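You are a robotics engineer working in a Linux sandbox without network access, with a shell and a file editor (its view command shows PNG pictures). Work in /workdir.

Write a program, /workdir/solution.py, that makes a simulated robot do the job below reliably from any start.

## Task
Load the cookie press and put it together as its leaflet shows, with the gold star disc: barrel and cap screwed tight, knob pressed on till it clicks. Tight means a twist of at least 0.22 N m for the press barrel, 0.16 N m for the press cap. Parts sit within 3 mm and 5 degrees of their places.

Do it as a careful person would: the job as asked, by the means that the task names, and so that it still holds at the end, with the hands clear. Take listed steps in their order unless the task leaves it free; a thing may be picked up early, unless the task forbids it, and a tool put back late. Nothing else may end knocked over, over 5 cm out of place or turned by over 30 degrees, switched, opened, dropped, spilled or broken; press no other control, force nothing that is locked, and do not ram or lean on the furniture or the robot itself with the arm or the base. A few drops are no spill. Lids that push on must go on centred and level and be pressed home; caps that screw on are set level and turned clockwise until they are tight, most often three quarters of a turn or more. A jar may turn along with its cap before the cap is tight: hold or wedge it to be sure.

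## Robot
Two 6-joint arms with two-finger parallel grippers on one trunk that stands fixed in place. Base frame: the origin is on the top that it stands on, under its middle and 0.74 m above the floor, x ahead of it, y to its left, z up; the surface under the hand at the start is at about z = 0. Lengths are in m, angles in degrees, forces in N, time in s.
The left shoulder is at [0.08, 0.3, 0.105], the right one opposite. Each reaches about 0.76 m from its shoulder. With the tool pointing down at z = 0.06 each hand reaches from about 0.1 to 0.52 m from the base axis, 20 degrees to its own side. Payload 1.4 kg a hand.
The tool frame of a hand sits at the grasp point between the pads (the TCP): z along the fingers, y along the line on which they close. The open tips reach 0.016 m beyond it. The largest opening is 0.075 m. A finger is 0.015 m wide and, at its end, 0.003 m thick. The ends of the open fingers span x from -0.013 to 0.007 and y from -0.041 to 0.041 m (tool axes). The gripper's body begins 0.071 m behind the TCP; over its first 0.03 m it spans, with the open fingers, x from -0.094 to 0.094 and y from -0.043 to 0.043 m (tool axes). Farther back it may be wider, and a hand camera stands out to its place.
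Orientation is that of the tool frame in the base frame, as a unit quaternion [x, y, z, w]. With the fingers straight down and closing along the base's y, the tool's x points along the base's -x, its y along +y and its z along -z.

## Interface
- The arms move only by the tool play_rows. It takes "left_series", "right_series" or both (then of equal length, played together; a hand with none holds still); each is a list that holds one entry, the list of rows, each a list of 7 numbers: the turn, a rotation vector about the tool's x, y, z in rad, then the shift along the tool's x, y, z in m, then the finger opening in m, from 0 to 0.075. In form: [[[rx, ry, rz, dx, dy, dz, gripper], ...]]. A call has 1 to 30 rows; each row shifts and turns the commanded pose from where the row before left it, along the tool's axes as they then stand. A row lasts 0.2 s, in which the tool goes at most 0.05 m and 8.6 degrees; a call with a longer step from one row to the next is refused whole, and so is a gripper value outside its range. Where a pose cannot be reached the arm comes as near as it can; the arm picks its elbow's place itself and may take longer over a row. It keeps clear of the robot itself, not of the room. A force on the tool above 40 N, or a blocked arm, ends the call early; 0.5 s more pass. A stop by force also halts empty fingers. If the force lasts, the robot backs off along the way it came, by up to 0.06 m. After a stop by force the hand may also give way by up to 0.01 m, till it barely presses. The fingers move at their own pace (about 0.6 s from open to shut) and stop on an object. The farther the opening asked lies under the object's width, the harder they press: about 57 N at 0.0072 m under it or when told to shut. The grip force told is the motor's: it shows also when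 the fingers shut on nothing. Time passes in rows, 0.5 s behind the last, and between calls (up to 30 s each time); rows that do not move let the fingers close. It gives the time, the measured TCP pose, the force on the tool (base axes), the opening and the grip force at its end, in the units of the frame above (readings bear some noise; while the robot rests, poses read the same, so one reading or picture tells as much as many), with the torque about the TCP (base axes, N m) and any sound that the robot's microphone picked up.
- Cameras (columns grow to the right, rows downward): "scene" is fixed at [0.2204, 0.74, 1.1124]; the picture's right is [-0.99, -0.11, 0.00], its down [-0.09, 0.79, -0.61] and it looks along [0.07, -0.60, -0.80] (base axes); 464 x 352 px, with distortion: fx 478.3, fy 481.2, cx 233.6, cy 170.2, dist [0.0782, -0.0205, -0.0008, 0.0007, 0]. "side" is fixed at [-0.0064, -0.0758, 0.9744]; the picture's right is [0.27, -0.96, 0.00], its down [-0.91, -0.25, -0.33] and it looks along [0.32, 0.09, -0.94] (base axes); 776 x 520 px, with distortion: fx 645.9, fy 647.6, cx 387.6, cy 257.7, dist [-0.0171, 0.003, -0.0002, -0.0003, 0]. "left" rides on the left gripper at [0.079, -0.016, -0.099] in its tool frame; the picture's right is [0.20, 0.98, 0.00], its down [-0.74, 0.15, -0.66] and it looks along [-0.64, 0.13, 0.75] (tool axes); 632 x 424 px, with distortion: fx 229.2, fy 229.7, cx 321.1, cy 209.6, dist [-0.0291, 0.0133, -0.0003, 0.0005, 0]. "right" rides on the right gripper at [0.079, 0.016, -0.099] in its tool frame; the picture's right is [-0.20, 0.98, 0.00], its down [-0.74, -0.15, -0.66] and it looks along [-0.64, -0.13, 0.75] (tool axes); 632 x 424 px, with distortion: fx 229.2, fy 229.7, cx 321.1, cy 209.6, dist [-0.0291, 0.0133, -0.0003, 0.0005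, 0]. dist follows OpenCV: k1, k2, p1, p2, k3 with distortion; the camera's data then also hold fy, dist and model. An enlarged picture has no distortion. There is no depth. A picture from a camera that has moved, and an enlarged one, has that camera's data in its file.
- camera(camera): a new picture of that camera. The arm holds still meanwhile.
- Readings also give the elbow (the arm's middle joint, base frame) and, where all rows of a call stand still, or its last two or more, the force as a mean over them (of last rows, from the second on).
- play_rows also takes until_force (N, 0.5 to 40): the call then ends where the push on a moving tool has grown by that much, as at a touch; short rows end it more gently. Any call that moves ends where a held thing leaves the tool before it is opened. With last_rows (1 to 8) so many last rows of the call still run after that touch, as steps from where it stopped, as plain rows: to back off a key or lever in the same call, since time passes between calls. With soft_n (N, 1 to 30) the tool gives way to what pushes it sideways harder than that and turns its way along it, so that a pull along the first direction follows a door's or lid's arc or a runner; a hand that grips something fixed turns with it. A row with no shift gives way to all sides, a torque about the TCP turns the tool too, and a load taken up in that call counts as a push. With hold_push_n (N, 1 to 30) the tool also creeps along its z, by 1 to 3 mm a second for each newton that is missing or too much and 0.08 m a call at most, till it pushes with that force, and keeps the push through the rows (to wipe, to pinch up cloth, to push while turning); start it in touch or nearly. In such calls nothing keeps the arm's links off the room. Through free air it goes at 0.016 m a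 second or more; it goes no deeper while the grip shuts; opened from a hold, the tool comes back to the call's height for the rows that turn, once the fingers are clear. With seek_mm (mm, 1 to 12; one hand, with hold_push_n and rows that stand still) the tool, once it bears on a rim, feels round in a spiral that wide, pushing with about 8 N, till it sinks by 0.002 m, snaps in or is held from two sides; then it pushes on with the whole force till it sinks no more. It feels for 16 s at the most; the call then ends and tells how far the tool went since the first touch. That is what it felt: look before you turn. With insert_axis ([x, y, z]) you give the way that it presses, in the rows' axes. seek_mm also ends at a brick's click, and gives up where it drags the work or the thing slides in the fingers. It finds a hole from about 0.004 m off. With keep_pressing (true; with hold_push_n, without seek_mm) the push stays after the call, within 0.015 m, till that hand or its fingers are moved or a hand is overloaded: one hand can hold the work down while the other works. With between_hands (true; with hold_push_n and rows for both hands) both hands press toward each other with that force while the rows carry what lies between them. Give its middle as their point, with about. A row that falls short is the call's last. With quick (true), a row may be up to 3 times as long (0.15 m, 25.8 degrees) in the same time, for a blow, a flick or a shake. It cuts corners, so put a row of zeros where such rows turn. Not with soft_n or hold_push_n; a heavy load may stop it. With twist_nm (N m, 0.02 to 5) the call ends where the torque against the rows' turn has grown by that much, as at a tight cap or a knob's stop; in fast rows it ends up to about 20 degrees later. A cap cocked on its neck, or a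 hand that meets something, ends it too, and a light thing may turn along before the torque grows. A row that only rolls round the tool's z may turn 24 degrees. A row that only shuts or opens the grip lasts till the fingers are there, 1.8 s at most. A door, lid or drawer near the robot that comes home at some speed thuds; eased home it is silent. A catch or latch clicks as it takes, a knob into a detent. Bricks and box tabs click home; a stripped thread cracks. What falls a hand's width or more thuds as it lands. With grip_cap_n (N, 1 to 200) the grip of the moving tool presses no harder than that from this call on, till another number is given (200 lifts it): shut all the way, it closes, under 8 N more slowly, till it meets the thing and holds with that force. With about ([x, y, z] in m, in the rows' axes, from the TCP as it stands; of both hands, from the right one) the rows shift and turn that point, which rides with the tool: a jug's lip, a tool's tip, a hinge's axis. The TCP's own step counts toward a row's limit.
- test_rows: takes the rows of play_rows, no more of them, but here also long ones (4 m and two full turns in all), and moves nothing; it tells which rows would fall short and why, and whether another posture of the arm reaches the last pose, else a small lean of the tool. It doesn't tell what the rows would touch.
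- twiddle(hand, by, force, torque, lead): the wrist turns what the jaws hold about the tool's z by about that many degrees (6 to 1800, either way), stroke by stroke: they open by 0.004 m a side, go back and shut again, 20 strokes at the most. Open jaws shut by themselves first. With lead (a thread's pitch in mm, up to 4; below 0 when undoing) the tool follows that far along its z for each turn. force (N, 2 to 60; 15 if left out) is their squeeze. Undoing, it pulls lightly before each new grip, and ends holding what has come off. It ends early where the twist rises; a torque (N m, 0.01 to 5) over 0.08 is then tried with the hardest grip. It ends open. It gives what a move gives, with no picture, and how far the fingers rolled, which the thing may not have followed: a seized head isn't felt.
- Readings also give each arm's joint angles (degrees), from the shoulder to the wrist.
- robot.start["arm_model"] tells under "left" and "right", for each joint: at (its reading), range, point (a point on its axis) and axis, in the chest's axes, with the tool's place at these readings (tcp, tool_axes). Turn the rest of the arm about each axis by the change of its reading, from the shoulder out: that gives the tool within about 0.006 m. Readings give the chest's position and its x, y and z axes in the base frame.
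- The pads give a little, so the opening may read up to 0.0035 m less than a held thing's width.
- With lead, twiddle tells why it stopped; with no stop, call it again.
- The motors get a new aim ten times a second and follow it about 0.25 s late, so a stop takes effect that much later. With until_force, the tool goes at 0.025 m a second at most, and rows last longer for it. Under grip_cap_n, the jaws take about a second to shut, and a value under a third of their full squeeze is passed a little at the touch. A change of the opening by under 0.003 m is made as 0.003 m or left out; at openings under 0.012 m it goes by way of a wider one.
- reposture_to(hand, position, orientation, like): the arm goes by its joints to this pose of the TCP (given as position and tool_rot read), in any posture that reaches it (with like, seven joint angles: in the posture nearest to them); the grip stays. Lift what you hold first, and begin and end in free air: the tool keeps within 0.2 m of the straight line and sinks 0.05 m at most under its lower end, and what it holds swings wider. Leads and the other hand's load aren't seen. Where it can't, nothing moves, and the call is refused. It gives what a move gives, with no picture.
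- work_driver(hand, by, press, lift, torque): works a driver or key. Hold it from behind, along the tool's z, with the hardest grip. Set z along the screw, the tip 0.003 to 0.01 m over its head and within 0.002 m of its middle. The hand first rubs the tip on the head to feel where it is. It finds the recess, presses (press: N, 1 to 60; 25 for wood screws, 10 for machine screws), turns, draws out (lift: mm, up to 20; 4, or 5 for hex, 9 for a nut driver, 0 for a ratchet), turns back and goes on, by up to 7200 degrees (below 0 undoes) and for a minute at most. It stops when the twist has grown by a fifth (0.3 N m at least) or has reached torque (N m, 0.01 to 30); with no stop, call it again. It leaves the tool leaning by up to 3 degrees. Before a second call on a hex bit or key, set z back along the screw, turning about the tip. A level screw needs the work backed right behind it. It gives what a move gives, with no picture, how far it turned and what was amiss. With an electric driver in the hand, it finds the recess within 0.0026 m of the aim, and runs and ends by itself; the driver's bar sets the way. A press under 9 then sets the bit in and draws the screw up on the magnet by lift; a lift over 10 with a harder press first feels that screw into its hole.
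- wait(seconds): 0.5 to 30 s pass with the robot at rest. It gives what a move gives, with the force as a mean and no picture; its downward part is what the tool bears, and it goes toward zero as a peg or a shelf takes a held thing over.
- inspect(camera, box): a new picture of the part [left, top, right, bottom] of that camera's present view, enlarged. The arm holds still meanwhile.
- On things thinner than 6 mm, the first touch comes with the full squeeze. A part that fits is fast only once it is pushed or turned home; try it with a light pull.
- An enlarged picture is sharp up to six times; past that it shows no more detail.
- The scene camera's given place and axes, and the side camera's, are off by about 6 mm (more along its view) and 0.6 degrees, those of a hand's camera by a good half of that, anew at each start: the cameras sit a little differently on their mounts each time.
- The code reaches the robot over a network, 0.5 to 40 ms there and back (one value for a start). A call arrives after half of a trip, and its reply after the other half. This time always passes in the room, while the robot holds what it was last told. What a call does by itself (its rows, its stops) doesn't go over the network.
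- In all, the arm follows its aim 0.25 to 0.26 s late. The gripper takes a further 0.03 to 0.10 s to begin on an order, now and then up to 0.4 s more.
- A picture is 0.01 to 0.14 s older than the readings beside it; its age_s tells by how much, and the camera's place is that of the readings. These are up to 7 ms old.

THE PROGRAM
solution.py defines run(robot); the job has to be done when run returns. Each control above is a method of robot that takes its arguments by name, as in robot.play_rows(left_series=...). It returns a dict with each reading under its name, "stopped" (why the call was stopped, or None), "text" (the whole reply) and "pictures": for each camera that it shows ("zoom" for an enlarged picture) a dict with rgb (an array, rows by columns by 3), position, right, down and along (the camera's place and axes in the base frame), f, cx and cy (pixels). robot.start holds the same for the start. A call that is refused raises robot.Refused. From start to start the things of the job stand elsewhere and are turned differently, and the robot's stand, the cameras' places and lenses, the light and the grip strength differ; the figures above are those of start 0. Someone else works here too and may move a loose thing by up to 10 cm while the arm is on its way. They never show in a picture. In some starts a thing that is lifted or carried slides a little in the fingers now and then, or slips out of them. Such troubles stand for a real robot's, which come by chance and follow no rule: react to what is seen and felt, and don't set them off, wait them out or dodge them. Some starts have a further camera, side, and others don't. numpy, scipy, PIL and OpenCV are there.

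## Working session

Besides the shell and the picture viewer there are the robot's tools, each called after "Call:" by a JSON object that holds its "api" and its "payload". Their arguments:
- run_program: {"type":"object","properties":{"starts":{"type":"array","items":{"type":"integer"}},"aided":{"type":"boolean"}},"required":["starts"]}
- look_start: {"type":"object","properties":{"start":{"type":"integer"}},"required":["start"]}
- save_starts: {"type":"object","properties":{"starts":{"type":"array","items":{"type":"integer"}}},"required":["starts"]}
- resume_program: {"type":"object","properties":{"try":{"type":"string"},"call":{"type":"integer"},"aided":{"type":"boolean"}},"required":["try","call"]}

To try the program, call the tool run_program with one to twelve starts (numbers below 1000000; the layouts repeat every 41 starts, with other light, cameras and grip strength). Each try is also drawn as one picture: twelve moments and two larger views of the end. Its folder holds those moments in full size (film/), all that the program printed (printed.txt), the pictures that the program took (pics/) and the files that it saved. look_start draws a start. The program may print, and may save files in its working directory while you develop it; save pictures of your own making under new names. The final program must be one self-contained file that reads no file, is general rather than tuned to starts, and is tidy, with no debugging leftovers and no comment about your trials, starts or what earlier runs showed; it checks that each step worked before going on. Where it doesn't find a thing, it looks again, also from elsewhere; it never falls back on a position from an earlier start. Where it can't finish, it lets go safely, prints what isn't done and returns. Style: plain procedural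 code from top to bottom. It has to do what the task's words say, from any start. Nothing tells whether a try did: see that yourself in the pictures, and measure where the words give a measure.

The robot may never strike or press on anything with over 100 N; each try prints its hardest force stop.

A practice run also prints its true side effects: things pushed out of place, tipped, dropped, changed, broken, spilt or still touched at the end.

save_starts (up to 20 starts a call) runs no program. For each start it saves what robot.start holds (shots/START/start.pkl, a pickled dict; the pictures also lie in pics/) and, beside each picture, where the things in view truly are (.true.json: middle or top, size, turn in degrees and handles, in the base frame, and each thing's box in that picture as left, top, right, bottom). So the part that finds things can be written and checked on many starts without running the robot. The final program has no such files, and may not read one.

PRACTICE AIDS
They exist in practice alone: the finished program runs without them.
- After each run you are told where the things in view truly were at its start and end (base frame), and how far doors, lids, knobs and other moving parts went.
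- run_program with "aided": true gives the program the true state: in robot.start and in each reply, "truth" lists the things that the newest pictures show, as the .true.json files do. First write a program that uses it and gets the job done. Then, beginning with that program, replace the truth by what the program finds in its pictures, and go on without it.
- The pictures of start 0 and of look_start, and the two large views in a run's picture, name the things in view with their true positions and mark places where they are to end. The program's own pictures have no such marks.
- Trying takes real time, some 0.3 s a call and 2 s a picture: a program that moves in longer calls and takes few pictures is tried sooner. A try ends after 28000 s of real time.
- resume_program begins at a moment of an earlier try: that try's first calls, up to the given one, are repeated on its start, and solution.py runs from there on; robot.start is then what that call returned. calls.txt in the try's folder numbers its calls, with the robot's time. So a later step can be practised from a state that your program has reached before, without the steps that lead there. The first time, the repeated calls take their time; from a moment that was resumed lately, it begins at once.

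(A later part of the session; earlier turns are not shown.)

View /workdir/my/m.png

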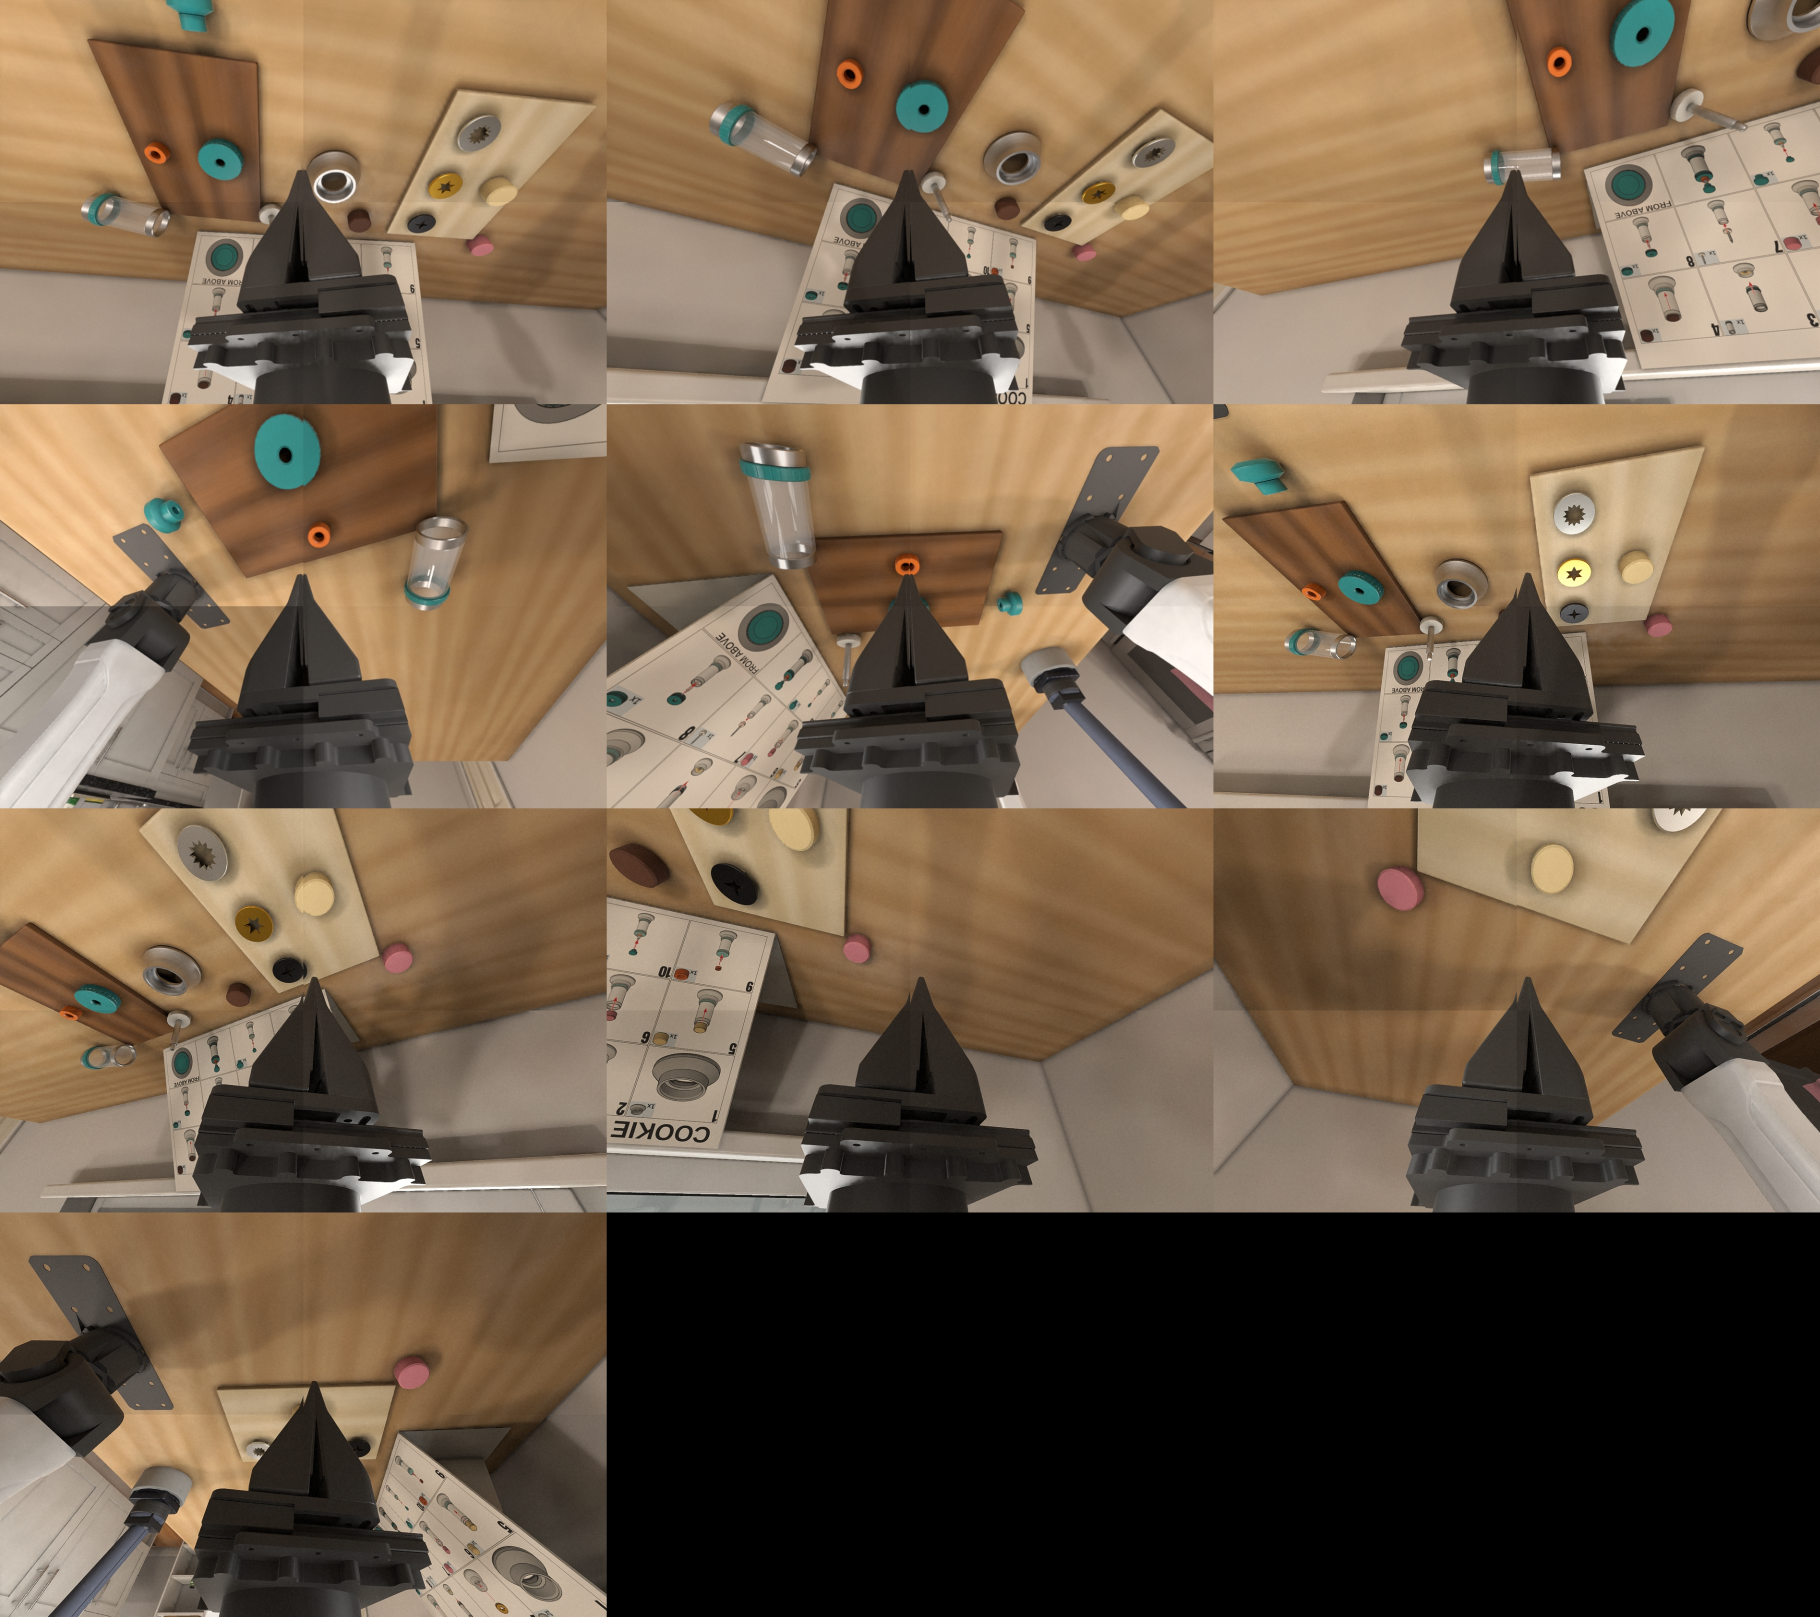

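Call:
{"api": "run_program", "payload": {"starts": [1,3,7,9,13,16,19,23,25,30]}}

```text
start 1: the program ran to its end; ended at 55 s after 82 calls; force stops 0; side effects: none; picture: runs/011_start1/film.png
truly, at the start (base frame, m): cookie press foot middle [0.31, -0.078, 0.017], turned -36.0 degrees; gold star disc middle [0.355, 0.08, 0.02], turned -90.0 degrees; brown dough round middle [0.413, 0.008, 0.012], turned 14.0 degrees; cream dough round middle [0.31, 0.16, 0.022], turned 58.0 degrees; pink dough round middle [0.318, 0.231, 0.012], turned 109.0 degrees; press plunger middle [0.502, -0.268, 0.045], turned -91.0 degrees; orange stop collar middle [0.395, -0.274, 0.017], turned -10.0 degrees; press barrel middle [0.221, -0.49, 0.026], turned 37.0 degrees; press cap middle [0.331, -0.245, 0.018], turned -169.0 degrees; plunger knob middle [0.439, -0.374, 0.015], turned -15.0 degrees; press parts board middle [0.354, -0.282, 0.005], turned -87.0 degrees; dough board middle [0.355, 0.12, 0.009], turned -90.0 degrees; black cross disc middle [0.437, 0.08, 0.02], turned -90.0 degrees; silver sun disc middle [0.273, 0.08, 0.02], turned -90.0 degrees; cookie press leaflet middle [0.621, -0.09, 0.133], turned -90.0 degrees
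truly, at the end (base frame, m): cookie press foot middle [0.31, -0.078, 0.017], turned -36.0 degrees; gold star disc middle [0.355, 0.08, 0.02], turned -90.0 degrees; brown dough round middle [0.413, 0.008, 0.012], turned 14.0 degrees; cream dough round middle [0.31, 0.16, 0.022], turned 58.0 degrees; pink dough round middle [0.318, 0.231, 0.012], turned 109.0 degrees; press plunger middle [0.502, -0.268, 0.045], turned -91.0 degrees; orange stop collar middle [0.395, -0.274, 0.017], turned -10.0 degrees; press barrel middle [0.221, -0.49, 0.026], turned 37.0 degrees; press cap middle [0.331, -0.245, 0.018], turned -169.0 degrees; plunger knob middle [0.439, -0.374, 0.015], turned -15.0 degrees; press parts board middle [0.354, -0.282, 0.005], turned -87.0 degrees; dough board middle [0.355, 0.12, 0.009], turned -90.0 degrees; silver sun disc middle [0.273, 0.08, 0.02], turned -90.0 degrees; black cross disc middle [0.437, 0.08, 0.02], turned -90.0 degrees

start 3: the program ran to its end; ended at 56 s after 82 calls; force stops 0; side effects: none; picture: runs/011_start3/film.png
truly, at the start (base frame, m): cookie press foot middle [0.387, 0.031, 0.017], turned -38.0 degrees; gold star disc middle [0.367, 0.173, 0.02], turned -86.0 degrees; brown dough round middle [0.459, 0.278, 0.022], turned 124.0 degrees; cream dough round middle [0.361, 0.252, 0.022], turned -86.0 degrees; pink dough round middle [0.196, 0.135, 0.012], turned -58.0 degrees; press plunger middle [0.273, 0.007, 0.042], turned -43.0 degrees; orange stop collar middle [0.316, -0.23, 0.017], turned 116.0 degrees; press barrel middle [0.459, -0.19, 0.034], turned 120.0 degrees; press cap middle [0.35, -0.145, 0.018], turned -90.0 degrees; plunger knob middle [0.169, -0.15, 0.015], turned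 79.0 degrees; dough board middle [0.364, 0.212, 0.009], turned -86.0 degrees; black cross disc middle [0.448, 0.179, 0.02], turned -86.0 degrees; press parts board middle [0.355, -0.18, 0.005], turned -90.0 degrees; silver sun disc middle [0.285, 0.167, 0.02], turned -86.0 degrees; cookie press leaflet middle [0.627, 0.02, 0.133], turned -90.0 degrees
truly, at the end (base frame, m): cookie press foot middle [0.387, 0.031, 0.017], turned -38.0 degrees; gold star disc middle [0.367, 0.173, 0.02], turned -86.0 degrees; brown dough round middle [0.459, 0.278, 0.022], turned 124.0 degrees; cream dough round middle [0.361, 0.252, 0.022], turned -86.0 degrees; pink dough round middle [0.196, 0.135, 0.012], turned -58.0 degrees; press plunger middle [0.273, 0.007, 0.042], turned -43.0 degrees; orange stop collar middle [0.316, -0.23, 0.017], turned 116.0 degrees; press barrel middle [0.459, -0.19, 0.034], turned 120.0 degrees; press cap middle [0.35, -0.145, 0.018], turned -90.0 degrees; plunger knob middle [0.169, -0.15, 0.015], turned 79.0 degrees; dough board middle [0.364, 0.212, 0.009], turned -86.0 degrees; silver sun disc middle [0.285, 0.167, 0.02], turned -86.0 degrees; press parts board middle [0.355, -0.18, 0.005], turned -90.0 degrees; black cross disc middle [0.448, 0.179, 0.02], turned -86.0 degrees

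start 7: the program ran to its end; ended at 55 s after 82 calls; force stops 0; side effects: none; picture: runs/011_start7/film.png
truly, at the start (base frame, m): cookie press foot middle [0.246, -0.068, 0.017], turned -50.0 degrees; gold star disc middle [0.261, 0.075, 0.02], turned -92.0 degrees; brown dough round middle [0.149, 0.192, 0.022], turned -92.0 degrees; cream dough round middle [0.247, 0.149, 0.022], turned -136.0 degrees; pink dough round middle [0.345, 0.152, 0.022], turned -92.0 degrees; press plunger middle [0.135, -0.17, 0.045], turned -92.0 degrees; orange stop collar middle [0.25, -0.33, 0.017], turned -90.0 degrees; press barrel middle [0.42, -0.36, 0.026], turned -128.0 degrees; press cap middle [0.25, -0.245, 0.018], turned -90.0 degrees; press parts board middle [0.255, -0.28, 0.005], turned -90.0 degrees; black cross disc middle [0.343, 0.072, 0.02], turned -92.0 degrees; dough board middle [0.262, 0.114, 0.009], turned -92.0 degrees; cookie press leaflet middle [0.521, -0.064, 0.133], turned -89.0 degrees; silver sun disc middle [0.179, 0.077, 0.02], turned -92.0 degrees
truly, at the end (base frame, m): cookie press foot middle [0.246, -0.068, 0.017], turned -50.0 degrees; gold star disc middle [0.261, 0.075, 0.02], turned -92.0 degrees; brown dough round middle [0.149, 0.192, 0.022], turned -92.0 degrees; cream dough round middle [0.247, 0.149, 0.022], turned -136.0 degrees; pink dough round middle [0.345, 0.152, 0.022], turned -92.0 degrees; press plunger middle [0.135, -0.17, 0.045], turned -92.0 degrees; orange stop collar middle [0.25, -0.33, 0.017], turned -90.0 degrees; press barrel middle [0.42, -0.36, 0.026], turned -128.0 degrees; press cap middle [0.25, -0.245, 0.018], turned -90.0 degrees; press parts board middle [0.255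, -0.28, 0.005], turned -90.0 degrees; dough board middle [0.262, 0.114, 0.009], turned -92.0 degrees; black cross disc middle [0.343, 0.072, 0.02], turned -92.0 degrees; silver sun disc middle [0.179, 0.077, 0.02], turned -92.0 degrees; cookie press leaflet middle [0.521, -0.064, 0.133], turned -89.0 degrees

start 9: the program ran to its end; ended at 54 s after 82 calls; force stops 0; side effects: none; picture: runs/011_start9/film.png
truly, at the start (base frame, m): cookie press foot middle [0.283, -0.007, 0.017], turned 75.0 degrees; gold star disc middle [0.324, 0.13, 0.02], turned -90.0 degrees; brown dough round middle [0.177, 0.152, 0.012], turned -161.0 degrees; cream dough round middle [0.324, 0.21, 0.022], turned -90.0 degrees; pink dough round middle [0.342, 0.298, 0.012], turned 109.0 degrees; press plunger middle [0.226, -0.106, 0.042], turned -79.0 degrees; orange stop collar middle [0.3, -0.28, 0.017], turned -90.0 degrees; press barrel middle [0.169, -0.229, 0.032], turned 124.0 degrees; press cap middle [0.332, -0.204, 0.018], turned 36.0 degrees; plunger knob middle [0.349, -0.339, 0.015], turned 139.0 degrees; press parts board middle [0.305, -0.23, 0.005], turned -90.0 degrees; dough board middle [0.324, 0.17, 0.009], turned -90.0 degrees; black cross disc middle [0.406, 0.13, 0.02], turned -90.0 degrees; silver sun disc middle [0.242, 0.131, 0.02], turned -90.0 degrees; cookie press leaflet middle [0.577, -0.027, 0.133], turned -88.0 degrees
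truly, at the end (base frame, m): cookie press foot middle [0.283, -0.007, 0.017], turned 75.0 degrees; gold star disc middle [0.324, 0.13, 0.02], turned -90.0 degrees; brown dough round middle [0.177, 0.152, 0.012], turned -161.0 degrees; cream dough round middle [0.324, 0.21, 0.022], turned -90.0 degrees; pink dough round middle [0.342, 0.298, 0.012], turned 109.0 degrees; press plunger middle [0.226, -0.106, 0.042], turned -79.0 degrees; orange stop collar middle [0.3, -0.28, 0.017], turned -90.0 degrees; press barrel middle [0.169, -0.229, 0.032], turned 124.0 degrees; press cap middle [0.332, -0.204, 0.018], turned 36.0 degrees; plunger knob middle [0.349, -0.339, 0.015], turned 139.0 degrees; press parts board middle [0.305, -0.23, 0.005], turned -90.0 degrees; dough board middle [0.324, 0.17, 0.009], turned -90.0 degrees; silver sun disc middle [0.242, 0.131, 0.02], turned -90.0 degrees; black cross disc middle [0.406, 0.13, 0.02], turned -90.0 degrees

start 13: the program ran to its end; ended at 55 s after 82 calls; force stops 0; side effects: none; picture: runs/011_start13/film.png
truly, at the start (base frame, m): cookie press foot middle [0.375, 0.026, 0.017], turned -94.0 degrees; gold star disc middle [0.344, 0.172, 0.02], turned -84.0 degrees; brown dough round middle [0.322, 0.111, 0.018], turned 84.0 degrees; cream dough round middle [0.36, 0.237, 0.022], turned -143.0 degrees; pink dough round middle [0.458, 0.32, 0.018], turned -95.0 degrees; press plunger middle [0.346, -0.324, 0.042], turned -32.0 degrees; orange stop collar middle [0.324, -0.229, 0.017], turned -174.0 degrees; press barrel middle [0.407, -0.051, 0.026], turned 112.0 degrees; press cap middle [0.334, -0.147, 0.018], turned -88.0 degrees; plunger knob middle [0.17, -0.185, 0.015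], turned 17.0 degrees; dough board middle [0.34, 0.212, 0.009], turned -84.0 degrees; black cross disc middle [0.426, 0.181, 0.02], turned -84.0 degrees; press parts board middle [0.341, -0.182, 0.005], turned -88.0 degrees; silver sun disc middle [0.262, 0.164, 0.02], turned -84.0 degrees; cookie press leaflet middle [0.617, -0.011, 0.133], turned -88.0 degrees
truly, at the end (base frame, m): cookie press foot middle [0.375, 0.026, 0.017], turned -94.0 degrees; gold star disc middle [0.344, 0.172, 0.02], turned -84.0 degrees; brown dough round middle [0.322, 0.111, 0.018], turned 84.0 degrees; cream dough round middle [0.36, 0.237, 0.022], turned -143.0 degrees; pink dough round middle [0.458, 0.32, 0.018], turned -95.0 degrees; press plunger middle [0.346, -0.324, 0.042], turned -32.0 degrees; orange stop collar middle [0.324, -0.229, 0.017], turned -174.0 degrees; press barrel middle [0.407, -0.051, 0.026], turned 112.0 degrees; press cap middle [0.334, -0.147, 0.018], turned -88.0 degrees; plunger knob middle [0.17, -0.185, 0.015], turned 17.0 degrees; dough board middle [0.34, 0.212, 0.009], turned -84.0 degrees; silver sun disc middle [0.262, 0.164, 0.02], turned -84.0 degrees; press parts board middle [0.341, -0.182, 0.005], turned -88.0 degrees; black cross disc middle [0.426, 0.181, 0.02], turned -84.0 degrees

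start 16: the program ran to its end; ended at 55 s after 82 calls; force stops 0; side effects: none; picture: runs/011_start16/film.png
truly, at the start (base frame, m): cookie press foot middle [0.221, -0.041, 0.017], turned -68.0 degrees; gold star disc middle [0.255, 0.08, 0.02], turned -90.0 degrees; brown dough round middle [0.339, 0.177, 0.022], turned 160.0 degrees; cream dough round middle [0.255, 0.16, 0.022], turned -90.0 degrees; pink dough round middle [0.294, -0.147, 0.012], turned -125.0 degrees; press plunger middle [0.404, -0.293, 0.045], turned 29.0 degrees; orange stop collar middle [0.25, -0.33, 0.017], turned -90.0 degrees; press barrel middle [0.403, -0.204, 0.026], turned 4.0 degrees; press cap middle [0.25, -0.245, 0.018], turned -90.0 degrees; plunger knob middle [0.134, -0.357, 0.025], turned -111.0 degrees; press parts board middle [0.255, -0.28, 0.005], turned -90.0 degrees; black cross disc middle [0.337, 0.08, 0.02], turned -90.0 degrees; cookie press leaflet middle [0.527, -0.08, 0.133], turned -90.0 degrees; dough board middle [0.255, 0.12, 0.009], turned -90.0 degrees; silver sun disc middle [0.173, 0.08, 0.02], turned -90.0 degrees
truly, at the end (base frame, m): cookie press foot middle [0.221, -0.041, 0.017], turned -68.0 degrees; gold star disc middle [0.255, 0.08, 0.02], turned -90.0 degrees; brown dough round middle [0.339, 0.177, 0.022], turned 160.0 degrees; cream dough round middle [0.255, 0.16, 0.022], turned -90.0 degrees; pink dough round middle [0.294, -0.147, 0.012], turned -125.0 degrees; press plunger middle [0.404, -0.293, 0.045], turned 29.0 degrees; orange stop collar middle [0.25, -0.33, 0.017], turned -90.0 degrees; press barrel middle [0.403, -0.204, 0.026], turned 4.0 degrees; press cap middle [0.25, -0.245,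 0.018], turned -90.0 degrees; plunger knob middle [0.134, -0.357, 0.025], turned -111.0 degrees; press parts board middle [0.255, -0.28, 0.005], turned -90.0 degrees; dough board middle [0.255, 0.12, 0.009], turned -90.0 degrees; black cross disc middle [0.337, 0.08, 0.02], turned -90.0 degrees; silver sun disc middle [0.173, 0.08, 0.02], turned -90.0 degrees; cookie press leaflet middle [0.527, -0.08, 0.133], turned -90.0 degrees

start 19: the program ran to its end; ended at 56 s after 82 calls; force stops 0; side effects: none; picture: runs/011_start19/film.png
truly, at the start (base frame, m): cookie press foot middle [0.258, -0.111, 0.017], turned -164.0 degrees; gold star disc middle [0.323, 0.03, 0.02], turned -87.0 degrees; brown dough round middle [0.24, 0.146, 0.022], turned -173.0 degrees; cream dough round middle [0.318, 0.109, 0.022], turned -87.0 degrees; pink dough round middle [0.408, 0.181, 0.012], turned -171.0 degrees; press plunger middle [0.361, -0.436, 0.042], turned -23.0 degrees; orange stop collar middle [0.3, -0.38, 0.017], turned -90.0 degrees; press barrel middle [0.425, -0.209, 0.03], turned 61.0 degrees; press cap middle [0.342, -0.3, 0.018], turned 3.0 degrees; plunger knob middle [0.174, -0.223, 0.016], turned 132.0 degrees; press parts board middle [0.305, -0.33, 0.005], turned -90.0 degrees; cookie press leaflet middle [0.577, -0.13, 0.133], turned -90.0 degrees; dough board middle [0.32, 0.07, 0.009], turned -87.0 degrees; black cross disc middle [0.404, 0.035, 0.02], turned -87.0 degrees; silver sun disc middle [0.241, 0.025, 0.02], turned -87.0 degrees
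truly, at the end (base frame, m): cookie press foot middle [0.258, -0.111, 0.017], turned -164.0 degrees; gold star disc middle [0.323, 0.03, 0.02], turned -87.0 degrees; brown dough round middle [0.24, 0.146, 0.022], turned -173.0 degrees; cream dough round middle [0.318, 0.109, 0.022], turned -87.0 degrees; pink dough round middle [0.408, 0.181, 0.012], turned -171.0 degrees; press plunger middle [0.361, -0.436, 0.042], turned -23.0 degrees; orange stop collar middle [0.3, -0.38, 0.017], turned -90.0 degrees; press barrel middle [0.425, -0.209, 0.03], turned 61.0 degrees; press cap middle [0.342, -0.3, 0.018], turned 3.0 degrees; plunger knob middle [0.174, -0.223, 0.016], turned 132.0 degrees; press parts board middle [0.305, -0.33, 0.005], turned -90.0 degrees; dough board middle [0.32, 0.07, 0.009], turned -87.0 degrees; cookie press leaflet middle [0.577, -0.13, 0.133], turned -90.0 degrees; silver sun disc middle [0.241, 0.025, 0.02], turned -87.0 degrees; black cross disc middle [0.404, 0.035, 0.02], turned -87.0 degrees

start 23: the program ran to its end; ended at 55 s after 82 calls; force stops 0; side effects: none; picture: runs/011_start23/film.png
truly, at the start (base frame, m): cookie press foot middle [0.265, -0.173, 0.017], turned -145.0 degrees; gold star disc middle [0.255, -0.02, 0.02], turned -90.0 degrees; brown dough round middle [0.12, 0.093, 0.019], turned 157.0 degrees; cream dough round middle [0.209, 0.063, 0.022], turned -173.0 degrees; pink dough round middle [0.391, 0.097, 0.018], turned -107.0 degrees; press plunger middle [0.381, -0.502, 0.042], turned -78.0 degrees; orange stop collar middle [0.26, -0.415, 0.017], turned 92.0 degrees; press barrel middle [0.164, -0.453, 0.034], turned 3.0 degrees; press cap middle [0.25, -0.345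, 0.018], turned -90.0 degrees; plunger knob middle [0.159, -0.347, 0.025], turned 12.0 degrees; press parts board middle [0.255, -0.38, 0.005], turned -90.0 degrees; dough board middle [0.255, 0.02, 0.009], turned -90.0 degrees; black cross disc middle [0.337, -0.02, 0.02], turned -90.0 degrees; silver sun disc middle [0.173, -0.02, 0.02], turned -90.0 degrees; yellow t-shirt middle [0.047, -0.994, 0.026], its own corners (two of the hem, then the upper outer ends) [[-0.067, -1.015, 0.002], [0.014, -1.015, 0.001], [0.065, -0.937, 0.004], [0.051, -0.999, 0.027]], the middle of its top edge [-0.042, -0.959, 0.004], 23% lying open
truly, at the end (base frame, m): cookie press foot middle [0.265, -0.173, 0.017], turned -145.0 degrees; gold star disc middle [0.255, -0.02, 0.02], turned -90.0 degrees; brown dough round middle [0.12, 0.093, 0.019], turned 157.0 degrees; cream dough round middle [0.209, 0.063, 0.022], turned -173.0 degrees; pink dough round middle [0.391, 0.097, 0.018], turned -107.0 degrees; press plunger middle [0.381, -0.502, 0.042], turned -78.0 degrees; orange stop collar middle [0.26, -0.415, 0.017], turned 92.0 degrees; press barrel middle [0.164, -0.453, 0.034], turned 3.0 degrees; press cap middle [0.25, -0.345, 0.018], turned -90.0 degrees; plunger knob middle [0.159, -0.347, 0.025], turned 12.0 degrees; press parts board middle [0.255, -0.38, 0.005], turned -90.0 degrees; cookie press leaflet middle [0.502, -0.195, 0.133], turned -91.0 degrees; black cross disc middle [0.337, -0.02, 0.02], turned -90.0 degrees; dough board middle [0.255, 0.02, 0.009], turned -90.0 degrees; silver sun disc middle [0.173, -0.02, 0.02], turned -90.0 degrees

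start 25: the program ran to its end; ended at 54 s after 82 calls; force stops 0; side effects: none; picture: runs/011_start25/film.png
truly, at the start (base frame, m): cookie press foot middle [0.394, -0.061, 0.017], turned -75.0 degrees; gold star disc middle [0.355, 0.08, 0.02], turned -90.0 degrees; brown dough round middle [0.235, 0.22, 0.017], turned 41.0 degrees; cream dough round middle [0.355, 0.16, 0.022], turned -90.0 degrees; pink dough round middle [0.492, 0.212, 0.017], turned 7.0 degrees; press plunger middle [0.511, -0.378, 0.042], turned 68.0 degrees; orange stop collar middle [0.309, -0.313, 0.017], turned 151.0 degrees; press barrel middle [0.417, -0.344, 0.035], turned -89.0 degrees; press cap middle [0.312, -0.231, 0.018], turned -145.0 degrees; plunger knob middle [0.279, -0.047, 0.015], turned 178.0 degrees; press parts board middle [0.355, -0.28, 0.005], turned -90.0 degrees; dough board middle [0.355, 0.12, 0.009], turned -90.0 degrees; black cross disc middle [0.437, 0.08, 0.02], turned -90.0 degrees; silver sun disc middle [0.273, 0.08, 0.02], turned -90.0 degrees; cookie press leaflet middle [0.621, -0.09, 0.133], turned -92.0 degrees
truly, at the end (base frame, m): cookie press foot middle [0.394, -0.061, 0.017], turned -75.0 degrees; gold star disc middle [0.355, 0.08, 0.02], turned -90.0 degrees; brown dough round middle [0.235, 0.22, 0.017], turned 41.0 degrees; cream dough round middle [0.355, 0.16, 0.022], turned -90.0 degrees; pink dough round middle [0.492, 0.212, 0.017], turned 7.0 degrees; press plunger middle [0.511, -0.378, 0.042], turned 68.0 degrees; orange stop collar middle [0.309, -0.313, 0.017], turned 151.0 degrees; press barrel middle [0.417, -0.344, 0.035], turned -89.0 degrees; press cap middle [0.312, -0.231, 0.018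], turned -145.0 degrees; plunger knob middle [0.279, -0.047, 0.015], turned 178.0 degrees; press parts board middle [0.355, -0.28, 0.005], turned -90.0 degrees; dough board middle [0.355, 0.12, 0.009], turned -90.0 degrees; silver sun disc middle [0.273, 0.08, 0.02], turned -90.0 degrees; black cross disc middle [0.437, 0.08, 0.02], turned -90.0 degrees

start 30: the program ran to its end; ended at 56 s after 82 calls; force stops 0; side effects: none; picture: runs/011_start30/film.png
truly, at the start (base frame, m): cookie press foot middle [0.283, 0.013, 0.017], turned 152.0 degrees; gold star disc middle [0.305, 0.18, 0.02], turned -90.0 degrees; brown dough round middle [0.463, 0.301, 0.012], turned -65.0 degrees; cream dough round middle [0.305, 0.26, 0.022], turned -90.0 degrees; pink dough round middle [0.222, 0.263, 0.022], turned -173.0 degrees; press plunger middle [0.221, -0.128, 0.052], turned 154.0 degrees; orange stop collar middle [0.3, -0.23, 0.017], turned -90.0 degrees; press barrel middle [0.131, -0.078, 0.026], turned -17.0 degrees; press cap middle [0.311, -0.166, 0.018], turned -171.0 degrees; plunger knob middle [0.334, -0.29, 0.015], turned -180.0 degrees; black cross disc middle [0.387, 0.18, 0.02], turned -90.0 degrees; dough board middle [0.305, 0.22, 0.009], turned -90.0 degrees; press parts board middle [0.305, -0.18, 0.005], turned -90.0 degrees; silver sun disc middle [0.223, 0.18, 0.02], turned -90.0 degrees; cookie press leaflet middle [0.556, 0.0, 0.133], turned -90.0 degrees
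truly, at the end (base frame, m): cookie press foot middle [0.283, 0.013, 0.017], turned 152.0 degrees; gold star disc middle [0.305, 0.18, 0.02], turned -90.0 degrees; brown dough round middle [0.463, 0.301, 0.012], turned -65.0 degrees; cream dough round middle [0.305, 0.26, 0.022], turned -90.0 degrees; pink dough round middle [0.222, 0.263, 0.022], turned -173.0 degrees; press plunger middle [0.221, -0.128, 0.052], turned 154.0 degrees; orange stop collar middle [0.3, -0.23, 0.017], turned -90.0 degrees; press barrel middle [0.131, -0.078, 0.026], turned -17.0 degrees; press cap middle [0.311, -0.166, 0.018], turned -171.0 degrees; plunger knob middle [0.334, -0.29, 0.015], turned -180.0 degrees; dough board middle [0.305, 0.22, 0.009], turned -90.0 degrees; press parts board middle [0.305, -0.18, 0.005], turned -90.0 degrees; silver sun disc middle [0.223, 0.18, 0.02], turned -90.0 degrees; black cross disc middle [0.387, 0.18, 0.02], turned -90.0 degrees
```

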